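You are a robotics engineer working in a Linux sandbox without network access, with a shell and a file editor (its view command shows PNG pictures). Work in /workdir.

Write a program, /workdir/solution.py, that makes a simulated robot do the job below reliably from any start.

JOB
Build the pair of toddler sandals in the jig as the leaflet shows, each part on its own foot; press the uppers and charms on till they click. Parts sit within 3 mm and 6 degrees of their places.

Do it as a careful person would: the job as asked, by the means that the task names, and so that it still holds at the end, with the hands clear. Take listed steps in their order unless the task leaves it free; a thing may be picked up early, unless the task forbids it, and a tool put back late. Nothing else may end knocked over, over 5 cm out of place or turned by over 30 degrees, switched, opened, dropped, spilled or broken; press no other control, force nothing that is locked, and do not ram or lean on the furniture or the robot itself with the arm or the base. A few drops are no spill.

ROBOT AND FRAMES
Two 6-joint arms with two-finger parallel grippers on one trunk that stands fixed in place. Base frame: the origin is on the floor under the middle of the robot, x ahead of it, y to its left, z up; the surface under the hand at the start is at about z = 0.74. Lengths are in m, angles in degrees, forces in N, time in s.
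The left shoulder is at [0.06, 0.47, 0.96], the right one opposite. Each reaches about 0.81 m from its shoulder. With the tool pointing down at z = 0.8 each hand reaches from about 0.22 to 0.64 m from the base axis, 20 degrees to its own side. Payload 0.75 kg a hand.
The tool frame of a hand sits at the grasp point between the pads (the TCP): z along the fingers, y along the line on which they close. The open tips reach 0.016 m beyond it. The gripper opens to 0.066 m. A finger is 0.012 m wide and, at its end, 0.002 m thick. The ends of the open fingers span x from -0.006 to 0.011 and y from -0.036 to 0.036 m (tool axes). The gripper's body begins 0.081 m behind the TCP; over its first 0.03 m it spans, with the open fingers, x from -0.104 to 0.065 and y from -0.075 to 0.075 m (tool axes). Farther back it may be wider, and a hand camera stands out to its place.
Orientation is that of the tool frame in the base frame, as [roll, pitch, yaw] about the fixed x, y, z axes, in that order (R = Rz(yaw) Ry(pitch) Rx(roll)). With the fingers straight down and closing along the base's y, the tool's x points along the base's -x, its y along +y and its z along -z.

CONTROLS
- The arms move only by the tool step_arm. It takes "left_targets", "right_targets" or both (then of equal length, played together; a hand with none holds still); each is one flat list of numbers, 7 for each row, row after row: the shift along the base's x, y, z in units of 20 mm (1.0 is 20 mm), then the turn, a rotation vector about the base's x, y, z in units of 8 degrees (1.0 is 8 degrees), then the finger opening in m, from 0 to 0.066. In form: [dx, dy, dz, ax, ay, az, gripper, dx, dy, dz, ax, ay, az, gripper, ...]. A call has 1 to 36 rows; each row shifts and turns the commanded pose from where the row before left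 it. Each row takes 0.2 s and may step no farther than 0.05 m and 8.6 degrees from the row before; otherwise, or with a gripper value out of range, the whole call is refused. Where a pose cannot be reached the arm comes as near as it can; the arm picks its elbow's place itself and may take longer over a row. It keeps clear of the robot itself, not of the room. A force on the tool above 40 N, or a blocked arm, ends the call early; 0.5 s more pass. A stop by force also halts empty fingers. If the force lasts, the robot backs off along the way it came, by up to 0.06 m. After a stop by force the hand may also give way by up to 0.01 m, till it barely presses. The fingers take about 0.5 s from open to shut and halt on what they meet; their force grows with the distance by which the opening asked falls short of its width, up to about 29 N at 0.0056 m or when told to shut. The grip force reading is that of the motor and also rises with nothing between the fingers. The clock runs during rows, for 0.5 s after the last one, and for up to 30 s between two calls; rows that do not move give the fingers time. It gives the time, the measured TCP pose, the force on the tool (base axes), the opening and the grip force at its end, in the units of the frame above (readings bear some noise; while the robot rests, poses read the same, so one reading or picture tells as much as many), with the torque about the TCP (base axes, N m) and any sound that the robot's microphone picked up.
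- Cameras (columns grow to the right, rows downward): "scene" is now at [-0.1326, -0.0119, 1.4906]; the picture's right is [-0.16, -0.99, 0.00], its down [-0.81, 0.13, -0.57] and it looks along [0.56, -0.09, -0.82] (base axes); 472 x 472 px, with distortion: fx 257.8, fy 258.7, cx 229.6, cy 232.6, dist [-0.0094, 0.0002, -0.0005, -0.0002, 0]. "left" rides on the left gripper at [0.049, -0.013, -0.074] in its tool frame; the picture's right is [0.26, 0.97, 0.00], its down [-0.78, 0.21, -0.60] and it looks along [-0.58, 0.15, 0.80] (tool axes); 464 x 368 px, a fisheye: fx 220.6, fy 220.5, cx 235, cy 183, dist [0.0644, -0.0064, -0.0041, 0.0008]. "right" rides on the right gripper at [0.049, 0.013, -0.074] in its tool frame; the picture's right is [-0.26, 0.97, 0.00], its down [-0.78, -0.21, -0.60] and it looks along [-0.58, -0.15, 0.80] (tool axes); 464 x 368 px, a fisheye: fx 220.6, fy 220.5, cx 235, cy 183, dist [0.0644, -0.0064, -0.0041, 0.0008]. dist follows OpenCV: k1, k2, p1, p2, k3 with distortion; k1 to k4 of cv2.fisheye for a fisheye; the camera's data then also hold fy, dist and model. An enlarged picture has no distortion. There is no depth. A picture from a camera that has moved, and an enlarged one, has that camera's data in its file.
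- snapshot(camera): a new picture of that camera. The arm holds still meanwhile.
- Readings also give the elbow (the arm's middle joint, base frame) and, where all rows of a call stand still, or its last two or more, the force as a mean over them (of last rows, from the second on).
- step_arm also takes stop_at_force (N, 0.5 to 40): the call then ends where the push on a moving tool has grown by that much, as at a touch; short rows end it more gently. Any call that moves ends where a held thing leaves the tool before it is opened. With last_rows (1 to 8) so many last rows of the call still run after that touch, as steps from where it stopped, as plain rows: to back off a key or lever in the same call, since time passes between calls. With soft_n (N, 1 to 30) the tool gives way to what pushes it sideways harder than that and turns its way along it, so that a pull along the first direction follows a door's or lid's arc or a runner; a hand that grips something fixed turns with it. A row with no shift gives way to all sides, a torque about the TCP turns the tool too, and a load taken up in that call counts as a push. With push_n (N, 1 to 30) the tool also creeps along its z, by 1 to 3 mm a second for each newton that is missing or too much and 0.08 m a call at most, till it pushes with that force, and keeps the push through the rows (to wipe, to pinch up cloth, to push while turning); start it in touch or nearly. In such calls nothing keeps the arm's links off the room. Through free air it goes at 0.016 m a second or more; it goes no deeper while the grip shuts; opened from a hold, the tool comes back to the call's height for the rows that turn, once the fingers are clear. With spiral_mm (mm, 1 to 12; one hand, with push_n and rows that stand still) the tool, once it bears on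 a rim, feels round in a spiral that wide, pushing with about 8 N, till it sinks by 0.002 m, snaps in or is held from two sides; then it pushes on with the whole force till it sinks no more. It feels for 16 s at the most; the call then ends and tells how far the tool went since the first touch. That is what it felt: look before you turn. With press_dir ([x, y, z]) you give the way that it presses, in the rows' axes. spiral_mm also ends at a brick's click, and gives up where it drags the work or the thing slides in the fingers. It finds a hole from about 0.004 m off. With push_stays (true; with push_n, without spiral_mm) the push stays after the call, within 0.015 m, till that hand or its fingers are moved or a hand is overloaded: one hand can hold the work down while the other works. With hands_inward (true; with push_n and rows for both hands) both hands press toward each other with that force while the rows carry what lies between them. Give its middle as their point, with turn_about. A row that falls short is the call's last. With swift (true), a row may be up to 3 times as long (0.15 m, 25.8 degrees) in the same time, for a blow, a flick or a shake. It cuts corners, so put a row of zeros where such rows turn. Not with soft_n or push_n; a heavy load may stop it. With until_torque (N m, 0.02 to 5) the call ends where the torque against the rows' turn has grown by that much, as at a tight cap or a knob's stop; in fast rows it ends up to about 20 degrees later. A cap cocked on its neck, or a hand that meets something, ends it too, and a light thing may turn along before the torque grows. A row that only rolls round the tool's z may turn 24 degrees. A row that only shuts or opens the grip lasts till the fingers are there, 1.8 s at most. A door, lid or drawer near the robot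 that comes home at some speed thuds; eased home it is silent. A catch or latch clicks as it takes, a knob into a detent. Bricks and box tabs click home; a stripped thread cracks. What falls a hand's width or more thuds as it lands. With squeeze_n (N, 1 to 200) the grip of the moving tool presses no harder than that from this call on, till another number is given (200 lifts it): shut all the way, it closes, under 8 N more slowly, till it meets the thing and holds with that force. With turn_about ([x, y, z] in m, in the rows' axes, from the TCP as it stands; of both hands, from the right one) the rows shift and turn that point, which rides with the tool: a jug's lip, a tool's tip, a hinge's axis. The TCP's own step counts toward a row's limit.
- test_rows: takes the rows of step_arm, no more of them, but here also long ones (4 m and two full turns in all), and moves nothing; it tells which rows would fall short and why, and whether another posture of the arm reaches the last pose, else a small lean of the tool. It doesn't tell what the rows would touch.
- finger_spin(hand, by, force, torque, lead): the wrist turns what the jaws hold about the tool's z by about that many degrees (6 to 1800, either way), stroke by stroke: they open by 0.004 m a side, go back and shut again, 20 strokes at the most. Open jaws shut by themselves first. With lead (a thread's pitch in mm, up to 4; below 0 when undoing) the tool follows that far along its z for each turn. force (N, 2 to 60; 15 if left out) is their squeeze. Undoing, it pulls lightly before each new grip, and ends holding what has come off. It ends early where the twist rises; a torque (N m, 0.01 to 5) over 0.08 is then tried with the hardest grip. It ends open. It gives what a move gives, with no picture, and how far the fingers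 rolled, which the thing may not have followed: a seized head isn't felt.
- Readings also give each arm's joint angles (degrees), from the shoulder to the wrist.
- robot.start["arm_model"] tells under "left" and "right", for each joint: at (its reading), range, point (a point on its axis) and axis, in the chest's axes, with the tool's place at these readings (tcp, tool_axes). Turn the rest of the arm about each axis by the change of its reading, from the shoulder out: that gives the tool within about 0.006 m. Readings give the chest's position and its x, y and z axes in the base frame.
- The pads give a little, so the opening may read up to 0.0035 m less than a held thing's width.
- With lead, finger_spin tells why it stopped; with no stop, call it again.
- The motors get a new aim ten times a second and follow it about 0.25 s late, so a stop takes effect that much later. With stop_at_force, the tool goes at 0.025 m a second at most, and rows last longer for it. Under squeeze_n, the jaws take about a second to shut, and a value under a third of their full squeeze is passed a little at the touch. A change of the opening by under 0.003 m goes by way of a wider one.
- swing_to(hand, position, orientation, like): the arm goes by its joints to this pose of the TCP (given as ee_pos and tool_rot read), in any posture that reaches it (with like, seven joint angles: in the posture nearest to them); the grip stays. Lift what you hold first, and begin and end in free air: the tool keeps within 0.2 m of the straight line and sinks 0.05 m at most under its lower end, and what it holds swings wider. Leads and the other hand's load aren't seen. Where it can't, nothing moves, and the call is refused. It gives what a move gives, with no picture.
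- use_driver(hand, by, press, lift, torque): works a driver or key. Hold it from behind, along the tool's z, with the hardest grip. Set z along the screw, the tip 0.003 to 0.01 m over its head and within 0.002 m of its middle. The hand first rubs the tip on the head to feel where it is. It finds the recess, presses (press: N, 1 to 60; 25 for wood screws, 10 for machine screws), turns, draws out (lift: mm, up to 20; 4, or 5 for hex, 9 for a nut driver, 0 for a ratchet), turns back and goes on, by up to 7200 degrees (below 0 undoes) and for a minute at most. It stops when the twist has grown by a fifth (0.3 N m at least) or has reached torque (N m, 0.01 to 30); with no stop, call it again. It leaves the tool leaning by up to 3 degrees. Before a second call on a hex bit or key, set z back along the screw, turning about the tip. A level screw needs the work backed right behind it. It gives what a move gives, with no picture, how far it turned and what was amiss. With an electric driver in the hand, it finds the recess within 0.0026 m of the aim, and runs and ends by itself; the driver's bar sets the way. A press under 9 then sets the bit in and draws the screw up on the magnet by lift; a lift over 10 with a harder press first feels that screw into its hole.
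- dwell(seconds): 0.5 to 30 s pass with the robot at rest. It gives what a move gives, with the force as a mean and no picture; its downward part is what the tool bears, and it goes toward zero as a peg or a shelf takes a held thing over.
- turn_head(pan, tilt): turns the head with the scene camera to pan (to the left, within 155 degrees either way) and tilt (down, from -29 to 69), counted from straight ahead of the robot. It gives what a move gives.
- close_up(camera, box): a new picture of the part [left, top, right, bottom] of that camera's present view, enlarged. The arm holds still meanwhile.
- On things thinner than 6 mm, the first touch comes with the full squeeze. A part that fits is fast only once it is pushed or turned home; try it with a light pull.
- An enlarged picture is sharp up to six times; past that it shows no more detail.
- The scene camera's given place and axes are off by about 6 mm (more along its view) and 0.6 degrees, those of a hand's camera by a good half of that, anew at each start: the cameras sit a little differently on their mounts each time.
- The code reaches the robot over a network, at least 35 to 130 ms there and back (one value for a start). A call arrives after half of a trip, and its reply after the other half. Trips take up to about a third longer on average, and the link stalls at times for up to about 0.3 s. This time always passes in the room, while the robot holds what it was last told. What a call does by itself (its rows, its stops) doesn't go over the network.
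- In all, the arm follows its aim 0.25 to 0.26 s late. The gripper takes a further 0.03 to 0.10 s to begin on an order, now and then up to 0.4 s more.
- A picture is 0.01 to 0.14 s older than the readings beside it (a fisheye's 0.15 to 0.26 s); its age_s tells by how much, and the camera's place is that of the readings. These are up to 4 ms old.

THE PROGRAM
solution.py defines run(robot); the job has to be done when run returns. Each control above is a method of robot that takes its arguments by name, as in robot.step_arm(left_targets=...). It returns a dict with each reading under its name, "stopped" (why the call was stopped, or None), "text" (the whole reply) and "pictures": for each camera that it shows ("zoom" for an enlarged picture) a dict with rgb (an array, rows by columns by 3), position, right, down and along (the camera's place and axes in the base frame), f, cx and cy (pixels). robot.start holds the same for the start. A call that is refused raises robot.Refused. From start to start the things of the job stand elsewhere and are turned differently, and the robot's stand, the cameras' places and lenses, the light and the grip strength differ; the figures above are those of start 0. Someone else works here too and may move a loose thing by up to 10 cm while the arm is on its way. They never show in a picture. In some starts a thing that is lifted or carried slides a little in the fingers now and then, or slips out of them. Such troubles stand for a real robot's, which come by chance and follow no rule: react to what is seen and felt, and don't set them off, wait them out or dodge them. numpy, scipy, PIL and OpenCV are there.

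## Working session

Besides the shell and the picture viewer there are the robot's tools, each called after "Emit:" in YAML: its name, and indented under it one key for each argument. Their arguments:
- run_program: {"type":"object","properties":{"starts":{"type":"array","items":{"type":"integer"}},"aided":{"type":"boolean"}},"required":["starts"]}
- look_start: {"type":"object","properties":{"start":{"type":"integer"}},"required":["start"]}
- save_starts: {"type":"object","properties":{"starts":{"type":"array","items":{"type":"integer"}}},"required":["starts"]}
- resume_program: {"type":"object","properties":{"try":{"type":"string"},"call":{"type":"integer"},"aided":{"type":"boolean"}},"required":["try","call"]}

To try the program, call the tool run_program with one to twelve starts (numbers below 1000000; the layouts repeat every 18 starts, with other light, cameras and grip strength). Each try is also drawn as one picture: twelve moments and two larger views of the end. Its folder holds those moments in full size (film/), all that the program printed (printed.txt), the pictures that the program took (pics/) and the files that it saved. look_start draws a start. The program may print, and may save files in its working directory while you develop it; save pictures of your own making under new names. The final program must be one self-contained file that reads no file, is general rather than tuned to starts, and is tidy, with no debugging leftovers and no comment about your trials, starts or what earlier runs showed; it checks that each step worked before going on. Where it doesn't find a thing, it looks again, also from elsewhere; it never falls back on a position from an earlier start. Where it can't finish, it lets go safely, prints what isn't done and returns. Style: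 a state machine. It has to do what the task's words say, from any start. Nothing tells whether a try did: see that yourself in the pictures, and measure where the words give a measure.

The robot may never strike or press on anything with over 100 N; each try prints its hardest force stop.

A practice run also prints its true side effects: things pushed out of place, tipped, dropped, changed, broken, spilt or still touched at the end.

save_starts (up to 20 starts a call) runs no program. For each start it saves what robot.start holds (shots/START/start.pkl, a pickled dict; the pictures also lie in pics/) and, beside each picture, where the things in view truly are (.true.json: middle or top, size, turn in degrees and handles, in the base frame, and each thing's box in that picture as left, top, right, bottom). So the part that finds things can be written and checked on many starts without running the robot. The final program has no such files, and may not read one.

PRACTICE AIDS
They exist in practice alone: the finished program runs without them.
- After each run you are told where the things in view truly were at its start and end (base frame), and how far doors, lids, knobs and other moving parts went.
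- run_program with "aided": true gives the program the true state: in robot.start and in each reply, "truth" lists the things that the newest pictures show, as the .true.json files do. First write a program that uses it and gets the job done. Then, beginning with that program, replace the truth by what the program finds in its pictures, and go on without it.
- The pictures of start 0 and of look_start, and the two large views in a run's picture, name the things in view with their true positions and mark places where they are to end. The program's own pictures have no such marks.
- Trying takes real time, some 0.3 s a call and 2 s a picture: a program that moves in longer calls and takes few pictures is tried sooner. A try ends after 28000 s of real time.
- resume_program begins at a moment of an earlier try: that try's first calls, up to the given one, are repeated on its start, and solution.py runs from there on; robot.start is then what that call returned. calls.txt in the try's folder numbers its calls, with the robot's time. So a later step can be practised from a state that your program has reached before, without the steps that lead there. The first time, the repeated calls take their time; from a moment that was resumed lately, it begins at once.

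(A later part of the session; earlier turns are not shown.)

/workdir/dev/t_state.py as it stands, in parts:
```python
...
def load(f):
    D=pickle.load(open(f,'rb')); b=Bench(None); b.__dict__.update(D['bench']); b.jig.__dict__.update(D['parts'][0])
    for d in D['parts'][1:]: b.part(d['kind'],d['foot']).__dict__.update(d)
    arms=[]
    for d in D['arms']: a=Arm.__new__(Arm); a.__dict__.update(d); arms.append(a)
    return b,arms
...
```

```bash
cd /workdir; sed -n 1,360p src/90_job.py
```

```text
# ---------------------------------------------------------------- the job

# how far above the pose at which it is let go a part meets the pins, pegs, stud or rim that it has to pass
MOUTH = {'outsole': 0.009, 'midsole': 0.0228, 'footbed': 0.0148, **dict.fromkeys(UPPERS, 0.0068),
         **dict.fromkeys(CHARMS, 0.005), **dict.fromkeys(CUSHIONS, 0.0026)}
MOST_TRIES, MOST_MISHAPS = 24, 20


def hold_doubt(part, hold):
    """How far a picture may correct the pose of a part between the fingers. A small one hardly shows its depth and tilt."""
    if part.small:
        return np.diag(spread(2, 0.1, 0.1, 3 if part.kind in CUSHIONS else 15) ** 2)
    axes = block_diag(hold[:3, :3].T, hold[:3, :3].T)
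    return axes @ np.diag(np.r_[3 * MM, 0.7 * MM, 2 * MM, np.radians([1.5, 3, 2 if part.kind in SOLES else 6])] ** 2) @ axes.T


def parking(arm):
    return pose((0.26, 0.62 * arm.side, 1.05), turn('y', 180))


class Job:
    """The state machine. Each state is a method that returns the next one, or None at the end."""

    def __init__(self, robot):
        self.robot, self.bench, self.ear = robot, Bench(robot), Ear()
        self.arms = [Arm(robot, hand, self.ear) for hand in SIDES]
        self.part = self.leg = self.arm = None
        self.spots = []  # where a lost part is still to be looked for
        self.nudge = None  # the move that a cushion still has to make
        self.taken_at = None  # the tool's pose where it took the part up
        self.pressed_again = []
        self.unchecked = False  # the part hasn't been looked at since it was last touched
        self.mishaps, self.unsure = 0, False

    def run(self):
        state = self.prepare
        while state:
            try:
                state = state()
            except (Mishap, self.robot.Refused, ValueError) as mishap:
                print('stopped:', mishap)
                isinstance(mishap, ValueError) and traceback.print_exc(file=sys.stdout)  #LOG
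                if isinstance(mishap, OutOfReach) and self.leg:
                    self.part.shunned.append((self.leg.arm, self.leg.grasp))
                self.mishaps += 1
                state = self.recover if self.mishaps < MOST_MISHAPS else self.give_up if self.mishaps < MOST_MISHAPS + 3 else None
        undone = [p.name for p in self.bench.parts if p.state != 'placed']
        if self.unsure:
            undone.append('a part that popped may not have clicked again')
        print('not done: ' + ', '.join(undone) if undone else 'both sandals are built')

    # -- seeing

    def look(self, arm, focus=None, close=False):
        """Places the hand among the things round it by a picture, and finds how it holds its load.

        Gives the closest picture that it took, and the hand's pose."""
        view = arm.snapshot()
        expected = eye, _, doubt = arm.expect()
        parts = [p for p in self.bench.known() if p is self.bench.jig or np.linalg.norm(p.middle() - eye[:3, 3]) < 0.2 + p.mesh.radius]
        bodies = {p: Body(p.mesh, p.T, p.doubt(p is focus)) for p in parts}
        if arm.held:
            bodies[arm.held] = Body(arm.held.mesh, arm.hold, arm.hold_doubt, carried=True)
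        subject = arm.held or focus
        scene = [*bodies.values(), arm.fingers()]
        sigma = np.sqrt(np.diag(doubt))
        blur = 220 * (sigma[:3].max() / 0.15 + sigma[3:].max())
        if blur > 3.5:
            eye = aim(view, eye, [Body(b.mesh, b.T, carried=b.carried, mute=b.carried) for b in scene], int(min(3 * blur, 70)))
        eye, covariance = fit([view], eye, doubt, scene, (14, 9, 6, 4, 2.5) if blur > 3.5 else (7, 4, 2.5))
        pictures = [view]
        if subject in bodies:
            body = bodies[subject]
            if close or subject.small:
                middle = apply(eye, body.middle()) if body.carried else body.middle()
                pictures.append(arm.zoom(view, eye, middle, min(subject.mesh.radius + 0.016, 0.07)))
            others = [Body(b.mesh, b.T, carried=b.carried, mute=True) for b in scene if b is not body]
            searched = True
            if body.carried and body.support < 0.55:
                refind_held(pictures, eye, body, others)
            elif subject.state == 'loose' and subject.kind not in SOLES and (not subject.examined or body.support < 0.55):
                subject = self.examine(pictures[-1], eye, subject, bodies, others)
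            else:
                searched = False
            if searched or len(pictures) > 1:
                eye, covariance = fit(pictures, eye, doubt, scene, (10, 7, 4, 2.5))
            carrier = eye if body.carried else np.eye(4)
            if subject.kind in CUSHIONS and subject.state != 'placed' and tilt_of(carrier @ body.T) < 8:
                traced, share = trace_cushion(pictures[-1], eye, subject.kind, carrier @ body.T, arm.fingers())
                if share > 0.35:
                    body.T = inverse(carrier) @ traced
        self.log_look(arm, pictures, expected, eye, bodies, subject, blur)  #LOG
        if subject not in bodies or bodies[subject].carried or bodies[subject].support > 0.4:
            arm.learn(expected, eye, covariance)
        for part, body in bodies.items():
            part.support = body.support
            if body.support > 0.4 and body.carried:
                arm.hold = body.T
            elif body.support > 0.4:
                part.T = body.T
        return pictures[-1], eye

    def examine(self, picture, eye, part, bodies, others):
        """Tells afresh from close by how a part lies and which foot it is for; gives the part that it turns out to be."""
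        body = bodies[part]
        twins = [part] + [p for p in self.bench.known() if p.kind == part.kind and p.shape != part.shape and not (p.examined or part.fallen)]
        terrain = Terrain(self.bench, without=[part]) if part.fallen else None
        found = {p: identify(picture, eye, *p.shape, body.middle(), 0.012, others, terrain) for p in twins}
        best = max(twins, key=lambda p: found[p].score + 0.03 * (p is part) if found[p] else 0)
        self.log('examine', part.name, {p.name: b and (round(b.score, 2), b.askew, round(tilt_of(b.T))) for p, b in found.items()}, found[best] and self.off(inverse(part.T) @ found[best].T))  #LOG
        if found[best] is None or found[best].support < 0.4:
            return part
        if best is not part:
            part.T = best.T
            bodies.pop(best, None)
            bodies[best] = bodies.pop(part)
        T = found[best].T
        if best.fallen and best.kind in CHARMS and (face_down(picture, eye, T) if tilt_of(T) < 45 else T[:3, 2] @ best.T[:3, 2] < 0):
            T = T @ pose(UP * THICK * MM, turn('y', 180))  # its outline doesn't tell its face from its back
        best.T, best.askew, best.examined = T, found[best].askew, True
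        body.__init__(best.mesh, best.T, best.doubt(True))
        return best

    # -- moving

    def travel(self, arm, T):
        """Takes a hand through free air, in an arc that clears what stands on the table; gently where it carries a part."""
        terrain = Terrain(self.bench)
        hand = np.r_[HAND_BODY, fingers_at(arm.opening)[::5]]
        if arm.held:
            hand = np.r_[hand, apply(arm.hold, arm.held.mesh.cloud(4 * MM)[0])]
        start, end = arm.q, arm.joints_for(T)
        if not leeway(end) > 0.7:
            raise OutOfReach('a pose is out of reach')
        n = int(max(np.abs(end - start) / ((5, 5, 5, 10, 10, 12) if arm.held else (9, 9, 9, 16, 16, 18)))) + 3
        shares = np.linspace(0, 1, n + 1)
        shares = (shares + (1 - np.cos(np.pi * shares)) / 2) / 2
        direct = start + shares[:, None] * (end - start)
        tools = np.array([tool_at(arm.side, q) for q in direct])
        best, least = direct, np.inf
        for back, rise in [(0, 0), (0, 0.02), (0, 0.05), (0.04, 0.02), (0.04, 0.06), (0, 0.1), (0.09, 0.04), (0.09, 0.1), (0.15, 0.1)]:
            arc = tools.copy()
            arc[:, :3, 3] += np.sqrt(np.abs(np.sin(np.pi * shares)))[:, None] * (-back, 0, rise)
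            path = joints_at(arm.side, arc)
            if ((path > LOWEST - 4) & (path < HIGHEST + 2.5)).all():
                room = np.array([terrain.headroom(apply(arm.true_at(q), hand), 12) for q in path])
                lacking = np.clip(np.clip(min(room[0], room[-1]), 0.012, 0.03) - 0.002 - room[1:-1], 0, 0.05).sum()
                if lacking < least:
                    best, least = path, lacking
                if not lacking:
                    break
        if least:  #LOG
            self.log('travel', arm.hand, n, 'lacking', round(least, 3), np.round(room, 3))  #LOG
        arm.lag = np.zeros(6)
        arm.follow([*best[1:], end], swift=True)
        distance, angle = gap(arm.tool(), T)
        if distance > 0.025 or angle > 3:
            raise Mishap('the hand has not got where it was sent')

    def park(self, arm):
        if not arm.parked:
            self.arm = arm
            arm.opening = WIDEST
            self.travel(arm, parking(arm))
            arm.parked = True

    def use(self, arm):
        for other in self.arms:
            if other is not arm:
                self.park(other)
        self.arm, arm.parked = arm, False

    def reach(self, plan, opening):
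        """Brings a hand over a planned touch; tells whether there is one."""
        if plan:
            arm, tool, _ = plan
            self.use(arm)
            arm.opening = opening
            self.travel(arm, above(tool, HOVER))
        return bool(plan)

    def peek(self, point):
        """Brings a hand's camera over a point; tells whether one can get there."""
        spots = [(np.r_[point[:2], TABLE + 0.055] - (back, 0, 0), 40 * back) for back in (0, 0.04, 0.08)]
        return self.reach(plan_touch(self.bench, self.arms, spots), WIDEST)

    # -- keeping track

    def target(self):
        """The tool's pose at which the part in the hand is where this leg ends."""
        goal = self.leg.goal
        if self.leg.final:
            goal = min(self.bench.seats(self.part), key=lambda T: gap(T, self.leg.goal)[1])
        return goal @ inverse(self.arm.hold)

    def height(self):
        """How far the hand is above the end of this leg."""
        return self.arm.over(self.target())

    def held_as_planned(self):
        if self.arm.width < 0.5 * self.leg.grasp.width:
            raise Mishap('the hand is empty')
        distance, angle = gap(self.leg.grasp.T, inverse(self.arm.hold))
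        return distance < 0.004 and angle < 7 and self.arm.reaches(self.target())

    def gone_in(self):
        mouth = MOUTH[self.part.kind]
        return self.ear.clicked or self.height() < mouth - min(0.003, 0.6 * mouth)

    def all_fast(self):
        """Tells whether the part in the hand has clicked, and nothing has come undone."""
        return self.ear.clicked and self.ear.holding > len(self.bench.fastened())

    def come_undone(self):
        """After a pop that no snap has made good: the next fastened part to press again, the nearest first."""
        fastened = self.bench.fastened()
        if self.ear.holding < len(fastened):
            suspects = [p for p in fastened if p not in self.pressed_again]
            if suspects:
                near = (self.pressed_again or [self.part])[0].last_seen
                self.pressed_again.append(min(suspects, key=lambda p: np.linalg.norm((p.T[:3, 3] - near)[:2]) + 0.01 * p.small))
                return self.pressed_again[-1]
            self.unsure = True
        self.ear.holding, self.pressed_again = len(fastened), []
        return None

    def clears(self, poses, reach):
        """Turns to a loose part that crowds the present one at some poses, with a leg that takes it away; tells whether there is one."""
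        points = np.concatenate([apply(T, self.part.mesh.cloud(8 * MM)[0]) for T in poses])
        for other in self.bench.crowding(self.part, points, reach):
            self.bench.blocked = list(points[::10])
            self.leg = plan_righting(self.bench, self.arms, other)
            self.log('CLEAR', other.name, self.leg and self.leg.route)  #LOG
            if self.leg:
                self.part, other.last_seen = other, other.middle()
                return True
        return False

    def unhand(self):
        """Notes that the part has left the hand where this leg ends."""
        part, arm = self.part, self.arm
        T = self.target() @ arm.hold
        part.T, part.state = (self.bench.seat_near(part, T), 'placed') if self.leg.final else (T, 'loose')
        part.fallen = part.askew = not self.leg.final and (part.askew or not self.leg.upright())
        part.examined, part.last_seen, arm.held = not part.fallen, part.T[:3, 3], None
        self.unchecked = True

    # -- states: getting ready

    def prepare(self):
        for arm in self.arms:
            self.arm = arm
            arm.swing(pose((0.33, 0.40 * arm.side, 0.93), turn('y', 180)))
            arm.calibrate()
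            arm.opening = WIDEST
            arm.swing(parking(arm))
            arm.parked = True
        return self.survey

    def survey(self):
        views = (0, 52), (0, 42), (15, 58), (-15, 58)
        return self.orient if any(self.bench.survey(pan, tilt) for pan, tilt in views) else None

    def orient(self):
        """Each hand looks at the jig, to learn how far its readings are off."""
        for arm in self.arms:
            self.use(arm)
            x, y = self.bench.jig.T[:2, 3]
            for height, heading in ((0.16, -25), (0.11, -60)):
                R = turn('z', 180 + heading * arm.side) @ turn('y', 200)
                self.travel(arm, pose((x - 0.05, y * 0.5 + 0.1 * arm.side, TABLE + height), R))
                self.look(arm)
        return self.choose

    def choose(self):
        """Takes up the leaflet's next step and plans the first leg of its part's way."""
        self.part = part = self.come_undone() or self.bench.due()
        if part is None or part.state == 'loose' and part.tries >= MOST_TRIES:
            return self.finish
        part.tries += 1
        if part.T is None or self.bench.blocked:
            return self.search
        part.last_seen = part.middle()
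        if part.state == 'loose' and part.misses > 1 and self.clears([part.T], 0.006):  # another part may hide it
            return self.approach
        self.leg = plan_righting(self.bench, self.arms, part) if part.toppled() else Route(self.bench, self.arms, part).first_leg()
        self.log('CHOOSE', part.name, self.leg and self.leg.route)  #LOG
        return self.approach if self.leg else self.choose if part.state == 'placed' else self.make_way

    def make_way(self):
        """There is no way for the part. Where loose parts are to blame, one of them is laid elsewhere first."""
        part = self.part
        if part.toppled():
            stops = [part.T]
        else:
            leg = Route(self.bench, self.arms, part, ignored=self.bench.loose()).first_leg()
            stops = leg.stops if leg else []
        if stops and self.clears(stops, 0.02):
            return self.approach
        return self.lose if part.kind in UPPERS else self.drag

    # -- states: finding a part again

    def lose(self):
        """The part isn't where or as it was thought to be. When that happens again, it may have fallen."""
        part = self.part
        if part.state == 'placed':
            return self.choose
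        part.misses += 1
        part.T, part.fallen = None, part.fallen or part.misses > 1
        return self.search

    def search(self):
        bench, part = self.bench, self.part
        for arm in self.arms:
            self.park(arm)
        tiles = bench.tiles()
        bench.refresh(tiles)
        self.log('SEARCH missing', [p.name for p in self.bench.parts if p.T is None])  #LOG
        if part is None or part.T is not None:
            return self.choose
        self.spots = [point for tile, _ in tiles for point in bench.traces(tile, bench.eye, part)]
        self.spots += [part.last_seen] * (part.last_seen is not None)
        if part.misses > 2 or not self.spots:
            self.spots += [np.array([x, y, TABLE]) for y in np.linspace(-0.5, 0.5, 6) for x in (0.32, 0.55)]
        part.misses += 1
        return self.scout

    def scout(self):
        """Looks from close by for a part that may have fallen over, or onto something."""
        bench, part = self.bench, self.part
        if not self.spots:
            return self.choose
        self.log('SCOUT', part.name, self.spots[0], len(self.spots))  #LOG
        if not self.peek(self.spots.pop(0)):
            return self.scout
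        arm, radius = self.arm, part.mesh.radius
        view, eye = self.look(arm)
        for point in bench.traces(view, eye, part):
            picture = view if part.kind in SOLES else arm.zoom(view, eye, point, 1.7 * radius + 0.015)
            if part.kind in CUSHIONS and part.faults < 12 and self.found_in_hole(picture, eye, point):
                return self.inspect if self.peek(self.part.middle()) else self.choose
            others = bench.screens(point, 2 * radius + 0.04) + [arm.fingers()]
            body = identify(picture, eye, *part.shape, point, 0.01 + 0.7 * radius, others, Terrain(bench))
            self.log_scout(picture, eye, point, body)  #LOG
            twins = [p.middle() for p in bench.known() if p.kind == part.kind]
            if (body and body.score > max(0.55, 0.7 - 0.05 * part.misses)
                    and all(np.linalg.norm(body.middle() - twin) > 0.4 * radius for twin in twins)):
                part.T, part.askew, part.fallen, part.examined = body.T, body.askew, True, False
                return self.choose
        return self.scout

    def found_in_hole(self, picture, eye, point):
        """Tells whether the lost cushion has fallen into its own hole, or into that of its twin, whose place it then takes."""
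        part = self.part
        for twin in self.bench.parts:
            seat = self.bench.seat(twin) if twin.kind == part.kind and twin.state == 'loose' else None
            if seat is not None and np.linalg.norm((point - seat[:3, 3])[:2]) < 0.04 and overlap(picture, eye, part.kind, seat)[0] > 0.6:
```

```bash
cd /workdir; sed -n 360,700p src/90_job.py
```

```text
            if seat is not None and np.linalg.norm((point - seat[:3, 3])[:2]) < 0.04 and overlap(picture, eye, part.kind, seat)[0] > 0.6:
                part.T, part.fallen = twin.T, twin.fallen
                twin.T, twin.state, twin.last_seen, self.part = seat, 'placed', seat[:3, 3], twin
                return True
        return False

    def drag(self):
        """Draws a flat part that no grasp reaches nearer, under the fingertips."""
        part, plan = self.part, plan_drag(self.bench, self.arms, self.part)
        planned = part.T
        if not self.reach(plan, TOUCHING):
            return self.approach if self.clears([part.T], 0.05) else self.lose
        arm, tool, pull = plan
        self.look(arm, part)
        if part.support > 0.4 and gap(planned, part.T)[0] < 0.008:
            self.stroke(part.T @ inverse(planned) @ tool, pull, 5)
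            arm.rise(HOVER)
        part.T = None
        return self.search

    def stroke(self, tool, move, force):
        """Sets the fingertips on something at a pose, and makes a move (in the room's axes) while they bear on it."""
        arm = self.arm
        arm.settle(above(tool, 0.008), 1.2 * MM)
        arm.lower(tool, 0.005)
        arm.press(force)
        self.log('stroke', arm.force, (arm.tool() - tool)[:3, 3] / MM)  #LOG
        start = arm.tool()
        arm.rub([blend(start, move @ start, min(share, 1)) for share in np.linspace(0, 1.2, 19)[1:]], force)
        self.log('stroked', arm.force, (arm.tool() - tool)[:3, 3] / MM, yaw_of(arm.tool() @ inverse(start)), yaw_of(move))  #LOG

    # -- states: picking up

    def approach(self):
        part, leg = self.part, self.leg
        self.use(leg.arm)
        arm, planned = self.arm, part.T
        arm.opening = leg.wide
        self.travel(arm, above(part.T @ leg.grasp.T, HOVER))
        self.look(arm, part)
        distance, angle = gap(planned, part.T)
        if distance > 0.008 or angle > 8:
            return self.choose
        return self.grasp if part.support > 0.4 else self.lose

    def grasp(self):
        part, leg, arm = self.part, self.leg, self.arm
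        height, planned = 0.022 if part.kind in UPPERS else 0.012, part.T
        arm.line(above(part.T @ leg.grasp.T, height))
        self.look(arm, part)
        distance, angle = gap(planned, part.T)
        if part.support < 0.4 or distance > 0.008 or angle > 20:
            arm.rise(HOVER - height)
            return self.lose if part.support < 0.4 else self.choose
        tool = part.T @ leg.grasp.T
        if arm.miss(above(tool, height)) > 1.2 * MM:
            arm.settle(above(tool, height), 1.2 * MM)
        arm.settle(tool, 1.2 * MM, height_counts=1.4 if part.kind in CUSHIONS else 0.5)
        if part.kind in CUSHIONS and arm.over(tool) > 0.5 * MM:  # a pinch on its rounded upper edge would shoot it off
            arm.line(above(tool, -0.4 * MM))
        self.log('at grasp', round(arm.over(tool) / MM, 1), self.off(inverse(tool) @ arm.tool()), arm.force)  #LOG
        arm.hold, self.taken_at = inverse(arm.tool()) @ part.T, arm.tool()
        if not leg.upright():
            part.shunned.append((arm, leg.grasp))
        if part.kind in CUSHIONS:
            arm.grip(0, squeeze=6)
        arm.grip(0)
        self.log('gripped', arm.width, round(leg.grasp.width, 4), arm.reply[arm.hand + '_grasp_force'])  #LOG
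        if abs(arm.width - leg.grasp.width) > min(0.004, 0.75 * leg.grasp.width):
            arm.grip(leg.wide)
            arm.rise(HOVER)
            return self.lose
        self.ear.clicked = part.state == 'placed'
        arm.held, part.state, arm.hold_doubt = part, 'held', hold_doubt(part, arm.hold)
        if self.ear.clicked:
            return self.press
        arm.rise(HOVER)
        return self.carry

    # -- states: putting down

    def carry(self):
        arm = self.arm
        self.travel(arm, above(self.target(), HOVER))
        self.look(arm)
        if not self.held_as_planned():
            return self.replan
        return self.align if self.leg.final else self.set_down

    def replan(self):
        """The part has shifted in the fingers or doesn't go home: plans its way anew, or lays it down as it can."""
        part, arm = self.part, self.arm
        part.tries += 1
        if self.leg.failures > 1 or part.tries > 7:
            part.shunned.append((arm, self.leg.grasp))
        grasp, leg = Grasp(inverse(arm.hold), arm.width), None
        if part.tries < MOST_TRIES and self.leg.upright() and part is self.bench.due():
            leg = Route(self.bench, self.arms, part, (arm, grasp)).first_leg()
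        if leg is None and part.tries < MOST_TRIES + 4:
            terrain = Terrain(self.bench)
            leg = lay_down(terrain, arm, part, grasp, lies_in(part, grasp, np.inf), open_spots(self.bench, terrain, part))
        self.log('REPLAN', leg and leg.route)  #LOG
        self.leg = leg or self.leg
        return self.carry if leg else self.put_back

    def set_down(self):
        """Lowers the part onto the table. Where something is in the way, it is taken elsewhere."""
        arm, target = self.arm, self.target()
        arm.line(above(target, 0.008))
        if self.height() < 0.018:
            arm.line(target, step=0.004)
            if self.height() > 0.003:
                arm.press(5)
        self.log('set down', (arm.tool() - target)[:3, 3] / MM, arm.force)  #LOG
        if self.height() < 0.006:
            return self.release
        self.bench.blocked.append(apply(self.leg.goal, self.part.mesh.middle))
        arm.rise(HOVER)
        return self.replan

    def put_back(self):
        """Lowers a part for which there is no way on to where it was taken up, and lets go."""
        arm, part = self.arm, self.part
        self.travel(arm, above(self.taken_at, HOVER))
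        room = Terrain(self.bench).headroom(apply(arm.tool() @ arm.hold, part.mesh.vertices), 1)
        arm.lower(above(arm.tool(), -min(room, HOVER)), 0.01)
        arm.grip(arm.width + 0.01)
        part.state, part.fallen, part.T, part.last_seen, arm.held = 'loose', True, None, arm.tool()[:3, 3], None
        arm.rise(HOVER)
        return self.search

    def align(self):
        arm, mouth = self.arm, MOUTH[self.part.kind]
        arm.line(above(self.target(), mouth + 0.004))
        self.look(arm, close=True)
        if not self.held_as_planned():
            arm.rise(HOVER)
            return self.replan
        arm.settle(above(self.target(), mouth + 0.002), 0.7 * MM)
        return self.insert

    def insert(self):
        """Lowers the part past what it has to pass, and feels for the way where it doesn't go in."""
        arm, kind = self.arm, self.part.kind
        mouth = MOUTH[kind]
        for radius in np.array([0, 2, 3.2]) * MM * (1 + 0.3 * min(self.leg.failures, 1)):
            target = self.target()
            if kind in CUSHIONS and not radius:  # its hole is too shallow to tell by feel that it missed
                arm.line(above(target, mouth - MM), step=0.003)
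                continue
            if radius:
                arm.wiggle(target, radius, 3.5, until=None if kind in CUSHIONS else self.gone_in)
                self.log('wiggled', (arm.tool() - above(target, mouth))[:3, 3] / MM, arm.force, self.ear.clicked)  #LOG
                if self.gone_in() and kind not in CUSHIONS:
                    found = shifted(target, 0.6 * (arm.tool() - target)[:3, 3] * (1, 1, 0))
                    arm.hold = inverse(found) @ target @ arm.hold
            if not self.ear.clicked:
                arm.line(above(self.target(), max(mouth - 0.006, -0.002)), step=0.003)
                self.log('probed', (arm.tool() - above(target, mouth))[:3, 3] / MM, arm.force, self.ear.clicked)  #LOG
            if self.gone_in():
                return self.press if kind in CLICKING else self.lay
        return self.back_off

    def lay(self):
        """Takes a sole or a cushion the rest of the way down."""
        arm, target = self.arm, self.target()
        arm.lower(target, 0.009)
        self.log('lowered', (arm.tool() - target)[:3, 3] / MM, arm.force)  #LOG
        if self.part.kind in CUSHIONS:
            return self.square
        arm.press(6)
        if self.height() > 0.002:
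            arm.wiggle(target, 1.5 * MM, 6, until=lambda: self.height() < 0.0015)
        self.log('press 6', (arm.tool() - target)[:3, 3] / MM, arm.force)  #LOG
        if self.height() > 0.007:
            return self.back_off
        arm.press(2)
        return self.release

    def square(self):
        """Turns back a cushion that the hole's wall has turned between the fingers."""
        arm = self.arm
        self.look(arm)
        self.log('SQUARE', yaw_of(self.target() @ inverse(arm.tool())), (arm.tool() - self.target())[:3, 3] / MM)  #LOG
        if abs(yaw_of(self.target() @ inverse(arm.tool()))) > 2:
            arm.line(self.target(), step=0.004)
            self.log('squared', yaw_of(self.target() @ inverse(arm.tool())), (arm.tool() - self.target())[:3, 3] / MM, arm.force)  #LOG
        return self.release

    def press(self):
        """Presses an upper or a charm on, harder and harder, till it clicks."""
        arm, target = self.arm, self.target()
        for force in (5, 10, 16, 22):
            if force == 16 and not self.ear.clicked:
                arm.wiggle(target, 1.5 * MM, 7, until=lambda: self.ear.clicked)
            if not self.all_fast():
                arm.press(force)
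                self.log('press', force, (arm.tool() - target)[:3, 3] / MM, arm.force, arm.width, self.ear.clicked, self.ear.holding)  #LOG
        if not self.ear.clicked:
            return self.back_off
        # an upper that has popped under its charm clicks again when the opening fingers come down on it
        arm.press(12 if self.part.kind in CHARMS and not self.all_fast() else 4)
        return self.release

    def back_off(self):
        """The part doesn't go home: lifts it off for a new look, and the second time for another hold."""
        arm, leg = self.arm, self.leg
        self.part.tries += 1
        leg.failures += 1
        self.log('BACK OFF', leg.failures)  #LOG
        arm.line(above(self.target(), HOVER), step=0.008)
        return self.carry if leg.failures < 2 else self.replan

    def release(self):
        self.unhand()
        self.arm.grip(self.leg.ajar)
        self.arm.rise(HOVER)
        return self.inspect

    # -- states: checking

    def inspect(self):
        """Looks at the part that was let go. One that isn't home counts as loose again."""
        part, self.unchecked = self.part, False
        if self.arm.parked and not self.peek(part.middle()):
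            part.state = 'loose'
            return self.lose
        seat = part.T
        picture, eye = self.look(self.arm, part, close=True)
        off = inverse(seat) @ part.T
        self.log('INSPECT', part.name, part.state, self.off(off), round(part.support, 2), self.ear.clicked, self.ear.holding)  #LOG
        if part.state == 'loose':
            return self.choose if part.support > 0.4 else self.lose
        if part.kind in CUSHIONS:
            seat = self.bench.seat_near(part, seat)
            hole, rim, side = overlap(picture, eye, part.kind, seat)
            traced, share = trace_sunk(picture, eye, part.kind, seat, self.arm.fingers())
            yaw = wrap(yaw_of(inverse(seat) @ traced), 180)
            caught = rim > 0.05 or share < 0.3 or gap(seat, traced)[0] > 1.8 * MM
            self.log('overlap', round(hole, 2), round(rim, 2), side, 'yaw', round(yaw, 1), round(share, 2), gap(seat, traced)[0] / MM, self.vs_truth(part, seat))  #LOG
            home, off = hole > 0.3, np.eye(4)
            if home and (caught or abs(yaw) > 4.5) and part.faults < 12:
                twist_back = seat @ flat(0, 0, 0, np.clip(-1.5 * yaw, -40, 40)) @ inverse(seat)
                twisting = abs(yaw) > 4.5 and (not caught or part.faults % 2)  # one that is wedged askew looks much like one that has caught
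                part.T, self.nudge = seat, twist_back if twisting else pose(-0.003 * side)
                return self.tamp
        elif part.kind in SOLES:
            shift = apply(off, part.mesh.vertices) - part.mesh.vertices
            proud, aside, tolerance = shift[:, 2].max(), np.linalg.norm(shift[:, :2].mean(0)), (3.5 + 0.5 * part.faults) * MM
            home = part.support > 0.5 and max(proud, aside) < tolerance
            if not home and part.support > 0.7:
                part.faults += 1
                if aside < tolerance and part.faults % 2:
                    return self.pat
                part.state, part.askew = 'loose', True
                return self.choose
        else:
            home = self.ear.clicked
        if home:
            part.T, part.fallen, part.askew = seat @ flat(*off[:2, 3], 0, yaw_of(off)), False, False
            return self.choose
        part.faults += 1
        part.state, part.fallen, part.T, self.spots = 'loose', True, None, [part.last_seen]
        return self.scout

    def pat(self):
        """Pushes down a sole that has stuck on its way, where it stands highest."""
        part, self.unchecked = self.part, True
        spots = apply(part.T, np.array([(0, y, THICK) for y in (64, 0, -22, -72)]) * MM)
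        plan = plan_touch(self.bench, self.arms, [(spot, -spot[2] / MM) for spot in spots])
        part.T = self.bench.seat_near(part, part.T)
        if self.reach(plan, TOUCHING):
            arm, tool, still = plan
            self.stroke(tool, still, 10)
            arm.rise(HOVER)
            self.peek(part.middle())
        return self.inspect

    def tamp(self):
        """Rubs a cushion that has caught on the rim into its hole, or turns one that lies askew in it."""
        part, self.unchecked = self.part, True
        part.faults += 1
        twisting = bool(yaw_of(self.nudge))
        opening = TWISTING[part.kind] if twisting else TOUCHING
        top = apply(inverse(self.nudge) @ part.T, UP * THICK * MM)
        plan = plan_touch(self.bench, self.arms, [(top, 0)], lambda arm: [self.nudge], 0, opening)
        if self.reach(plan, opening):
            arm, tool, _ = plan
            self.look(arm)
            self.stroke(tool, self.nudge, 15 if twisting else 5)
            if not twisting:
                arm.wiggle(self.nudge @ tool, 2.5 * MM, 5)
            arm.rise(HOVER)
            self.peek(part.middle())
        return self.inspect

    # -- states: endings

    def recover(self):
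        """After a stop: rises, gives the arm a known command again and finds out what became of the part."""
        arm, part = self.arm, self.part
        if self.bench.jig.T is None:
            return self.prepare
        stop = arm.tool()
        if arm.held and self.ear.clicked:  # lifting it would pull the sandal out of the jig
            self.unhand()
            arm.grip(self.leg.ajar)
        with suppress(OutOfReach):
            arm.send([above(arm.command, height) for height in np.linspace(0.01, HOVER, 6)])
        if arm.held and arm.width < 0.5 * self.leg.grasp.width:
            placed = self.leg.final and np.linalg.norm((stop - self.target())[:2, 3]) < 0.015
            self.unhand()
            if not placed:
                part.state, part.fallen, part.T, part.last_seen = 'loose', True, None, stop[:3, 3]
        arm.parked = False
        if arm.held:  # it stays over the table with its load
            arm.swing(tool_at(arm.side, arm.command_for(arm.q, 0)))
            self.bench.blocked.append(apply(self.leg.goal, part.mesh.middle))
            return self.replan
        self.park(arm)
        arm.swing(parking(arm))
        return self.inspect if self.unchecked and part.state == 'placed' else self.search

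    def give_up(self):
        if self.arm.held:
            self.put_back()
        return self.finish

    def finish(self):
        for arm in self.arms:
            self.park(arm)
        return None


def run(robot):
    Job(robot).run()
```

```bash
cd /workdir; cat dev/t_plan.py | head -60; grep -n "heel" src/30_shapes.py; python3 - <<'E'
import json
p=json.load(open('/workdir/src/params.json'))
for k in p:
    if 'heel' in k or 'cup' in k: print(k,p[k])
E
sed -n 1,179p src/30_shapes.py | sed -n 60,179p
```

```text
exec(open('/workdir/dev/lib.py').read())
class A:
    def __init__(s,h): s.hand,s.side=h,SIDES[h]
    def reaches(s,T): return all(leeway(joints_at(s.side,above(T,h))+(0,DQ,0,0,0,0))>2.5 for h in (0,HOVER))
DQ=0
def bench_of(st):
    L=pickle.load(open(f'/workdir/dev/lay/{st}.pkl','rb')); b=Bench(None); b.table,b.leaflet=L['table'],L['leaflet']
    for p in [b.jig]+b.parts: p.T=L['parts'][p.kind,p.foot]
    return b
def why(b,arms,p):
    ter=Terrain(b,without=[p]); out=[]
    for name,Ts in (('src',[p.T]),('dst',b.seats(p))):
        n=[0,0,0]
        for a in arms:
            for g in grasps_for(*p.shape):
                for T in Ts:
                    if not np.isfinite(strain(a.side,T@g.T)): continue
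                    n[0]+=1
                    if ter.body_room(a.side,T@g.T)>0.006:
                        n[1]+=1; n[2]+=bool(np.isfinite(clearance_cost(ter,a,T@g.T,g.width,2*(name=='dst'))[0]))
        out.append(f'{name}{n}')
    return f"{p.name} {np.round(p.T[:2,3],2)} {yaw_of(p.T):.0f} "+' '.join(out)
if __name__=='__main__':
  arms=[A('left'),A('right')]
  for st in map(int,sys.argv[2:]):
    b=bench_of(st); out=[]; t0=time.time(); print('start',st,'jig',b.jig.T[:2,3],round(yaw_of(b.jig.T)))
    for p in b.parts:
        if p.T is None: p.T=b.seat(p); continue
        leg=Route(b,arms,p).first_leg()
        if leg is None: print('  NONE',st,why(b,arms,p))
        if sys.argv[1]=='v': print('  ',p.name,None if leg is None else (round(leg.total,1),leg.route))
        out.append(f"{p.foot}{''.join(w[0] for w in p.kind.split()) if ' ' in p.kind else p.kind[:4]}:"+('NONE' if leg is None else ''.join(r[0][0] for r in leg.route[::2])+f'{max(r[2] for r in leg.route):.0f}'+'*'*any(r[4]<6 for r in leg.route)))
        p.T=b.seat(p); p.state='placed'
    print('  ',' '.join(out),round(time.time()-t0))
38:        for x, y, a, b in (S['ball hole'], S['heel hole']):
114:def heel_cup_mesh(foot):
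115:    """An upright wall round the heel."""
116:    table = np.reshape(S['heel cup'], (-1, 3))
120:    wall, trim, lean = S['heel cup shell']
132:    mesh.letter(foot, S['heel cup letter ' + foot], on_back, 'white', 'navy')
163:    if kind == 'heel cup':
164:        return heel_cup_mesh(foot)
heel hole [0.14, -52.123, 11.591, 13.58]
heel cushion [10.8, 12.8]
heel cup [-27.184, -40.923, 26.212, -26.058, -44.939, 28.837, -26.007, -52.986, 32.89, -25.349, -61.181, 36.602, -22.372, -68.839, 38.194, -16.688, -74.953, 39.456, -9.218, -79.193, 40.393, -0.799, -80.146, 40.623, 7.588, -78.947, 40.346, 14.819, -74.822, 39.642, 20.399, -68.586, 38.27, 23.501, -60.673, 36.619, 23.15, -52.646, 32.921, 21.522, -44.821, 29.002, 20.202, -34.932, 22.566, 20.554, -28.286, 16.814]
heel cup shell [3.034, 1.059, -2.184]
heel cup letter L [-2.871, 19.133, 19.633, 17.587, 0.079]
heel cup letter R [-1.773, 18.802, 17.56, 20.32, 0.116]
    period = np.r_[S[kind], S[kind][-2:0:-1]]
    angles = np.radians(first_lobe) + np.linspace(0, 2 * np.pi, len(period) * lobes, endpoint=False)
    return np.tile(period, lobes)[:, None] * np.c_[np.cos(angles), np.sin(angles)]


def charm_mesh(kind):
    mesh = Mesh()
    mesh.prism(charm_outline(kind), 0, THICK, CHARMS[kind][0])
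    return mesh.finish()


def add_sockets(mesh, row, colour):
    radius, height = S['socket']
    for centre in pegs()[row]:
        mesh.post(centre, [(radius, 0), (radius, height)], colour, n=12)


def arched_mesh(kind, foot):
    """A toe cap or strap: arches across the sole, lined and trimmed in cyan, with a stud on top."""
    colour, row = ('navy', 0) if kind == 'toe cap' else ('orange', 1)
    stations = np.reshape(S[kind], (-1, 4))
    ys = stations[:, 0]
    section = PchipInterpolator(ys, stations[:, 1:])
    power, wall, trim, front_trim = S[kind + ' shell']
    t = np.linspace(0, np.pi, 21)
    t = t - 0.35 * np.sin(2 * t)
    across, up = np.sign(np.cos(t)) * np.abs(np.cos(t)) ** (2 / power), np.abs(np.sin(t)) ** (2 / power)

    def arch(y, inset=0.0):
        left, right, height = section(y)
        half = (right - left) / 2 - inset
        return np.c_[(left + right) / 2 + half * across, np.full(len(t), y), max(height - inset, 0.1) * up]

    def on_top(xy, lift):
        left, right, height = section(xy[:, 1]).T
        u = np.abs(2 * xy[:, 0] - left - right) / (right - left)
        return ring(xy, height * (1 - u ** power) ** (1 / power) + lift)

    inner = np.r_[ys[0], ys[0] + trim, (ys[:-1] + ys[1:]) / 2, ys[1:-1], ys[-1] - front_trim, ys[-1]]
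    inner = np.sort(inner)
    mesh = Mesh()
    outside = ['cyan'] + [colour] * (len(inner) - 3) + ['cyan']
    mesh.skin([arch(ys[0], wall)] + [arch(y) for y in inner] + [arch(y, wall) for y in ys[::-1]],
              ['cyan'] + outside + ['cyan'] * len(ys), closed=False)
    add_sockets(mesh, row, colour)
    x, y, seat = S[kind + ' stud']
    disc, stud, shoulder, tip = S['stud']
    mesh.post((x, y), [(disc, seat - 4), (disc, seat)], colour, n=16)
    mesh.post((x, y), [(stud, seat), (stud, seat + shoulder), (stud / 2, seat + tip)], colour)
    for layout in S[kind + ' letters ' + foot].reshape(2, -1):
        mesh.letter(foot, layout, on_top, 'white', colour)
    return mesh.finish(foot, (x, y, 0))


def heel_cup_mesh(foot):
    """An upright wall round the heel."""
    table = np.reshape(S['heel cup'], (-1, 3))
    path = CubicSpline(np.arange(len(table)), table)(np.linspace(0, len(table) - 1, 2 * len(table) - 1))
    tangent = np.gradient(path[:, :2], axis=0)
    out = tangent[:, ::-1] * (1, -1) / np.linalg.norm(tangent, axis=1, keepdims=True)
    wall, trim, lean = S['heel cup shell']
    xy, top = path[:, :2], path[:, 2]
    high = xy + out * (lean * top / 40)[:, None]
    rings = [ring(xy, 0), ring(high, top - trim), ring(high, top), ring(high - wall * out, top), ring(xy - wall * out, 0)]
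    mesh = Mesh()
    mesh.skin(rings, ['navy', 'cyan', 'cyan', 'cyan'], closed=False)
    add_sockets(mesh, 2, 'navy')
    back = np.abs(xy[:, 0]) < 19

    def on_back(xz, lift):
        return np.c_[xz[:, 0], np.interp(xz[:, 0], xy[back, 0], xy[back, 1]) - lean * xz[:, 1] / 40 - 0.2 - lift, xz[:, 1]]

    mesh.letter(foot, S['heel cup letter ' + foot], on_back, 'white', 'navy')
    return mesh.finish(foot, (*pegs()[2].mean(0), 0))


def jig_mesh():
    """The jig's plate with its printed outlines."""
    mesh = Mesh()
    half_x, half_y, thick, foot_x, foot_y, line = S['jig']
    plate = np.array([(-half_x, -half_y), (half_x, -half_y), (half_x, half_y), (-half_x, half_y)])
    mesh.prism(plate, -thick, 0, 'grey')
    outline = sole_outline()
    width = S['jig line'][0]
    for side in (1, -1):
        bands = [(outline + d * normals(outline) + (-foot_x, foot_y)) * (side, 1) for d in (line - width, line + width)]
        mesh.skin([ring(band, 0.05) for band in bands], 'white')
    for centre in S['jig pins'].reshape(-1, 2):
        mesh.post(centre, S['jig pin'].reshape(-1, 2), 'any', n=8)
    left, right = S['jig letters'].reshape(2, -1)
    mesh.letter('L', left, level(0), 'white', 'grey')
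    mesh.letter('R', right, lambda xy, lift: ring(xy * (-1, 1), lift), 'white', 'grey')
    return mesh.finish(origin=(0, 0, -thick))


@lru_cache(maxsize=None)
def mesh_for(kind, foot):
    if kind == 'jig':
        return jig_mesh()
    if kind in ('outsole', 'midsole', 'footbed'):
        return sole_mesh(kind, foot)
    if kind in ('toe cap', 'strap'):
        return arched_mesh(kind, foot)
    if kind == 'heel cup':
        return heel_cup_mesh(foot)
    return charm_mesh(kind) if kind in CHARMS else cushion_mesh(kind)


def finger_sections(opening):
    """Cross-sections of both fingers in the tool's axes, from the tip back."""
    z, back, front, inner, outer = np.reshape(S['finger'], (-1, 5)).T
    corners = np.array([(back, inner, z), (front, inner, z), (front, outer, z), (back, outer, z)]).transpose(2, 0, 1)
    return [(corners + (0, opening / MM / 2, 0)) * (1, side, 1) for side in (1, -1)]


def fingers_mesh(opening):
    mesh = Mesh()
    for sections in finger_sections(opening):
        mesh.skin(np.r_[[np.tile(sections[0].mean(0), (4, 1)) + 0.01 * (sections[0] - sections[0].mean(0))], sections], 'black')
    return mesh.finish()
```

```bash
cd /workdir; for s in 032_start19 032_start20 032_start21 032_start22; do echo == $s; grep -h -E "TEST|KNOCK|DROPPED|RESULT|CHOOSE|gripped|examine" runs/$s/printed.txt 2>/dev/null | cut -c1-220 | awk '/TEST/{p=($0~/heel cup/)} p' ; done | head -220
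```

```text
== 032_start19
== 032_start20
== 032_start21
== 032_start22
```

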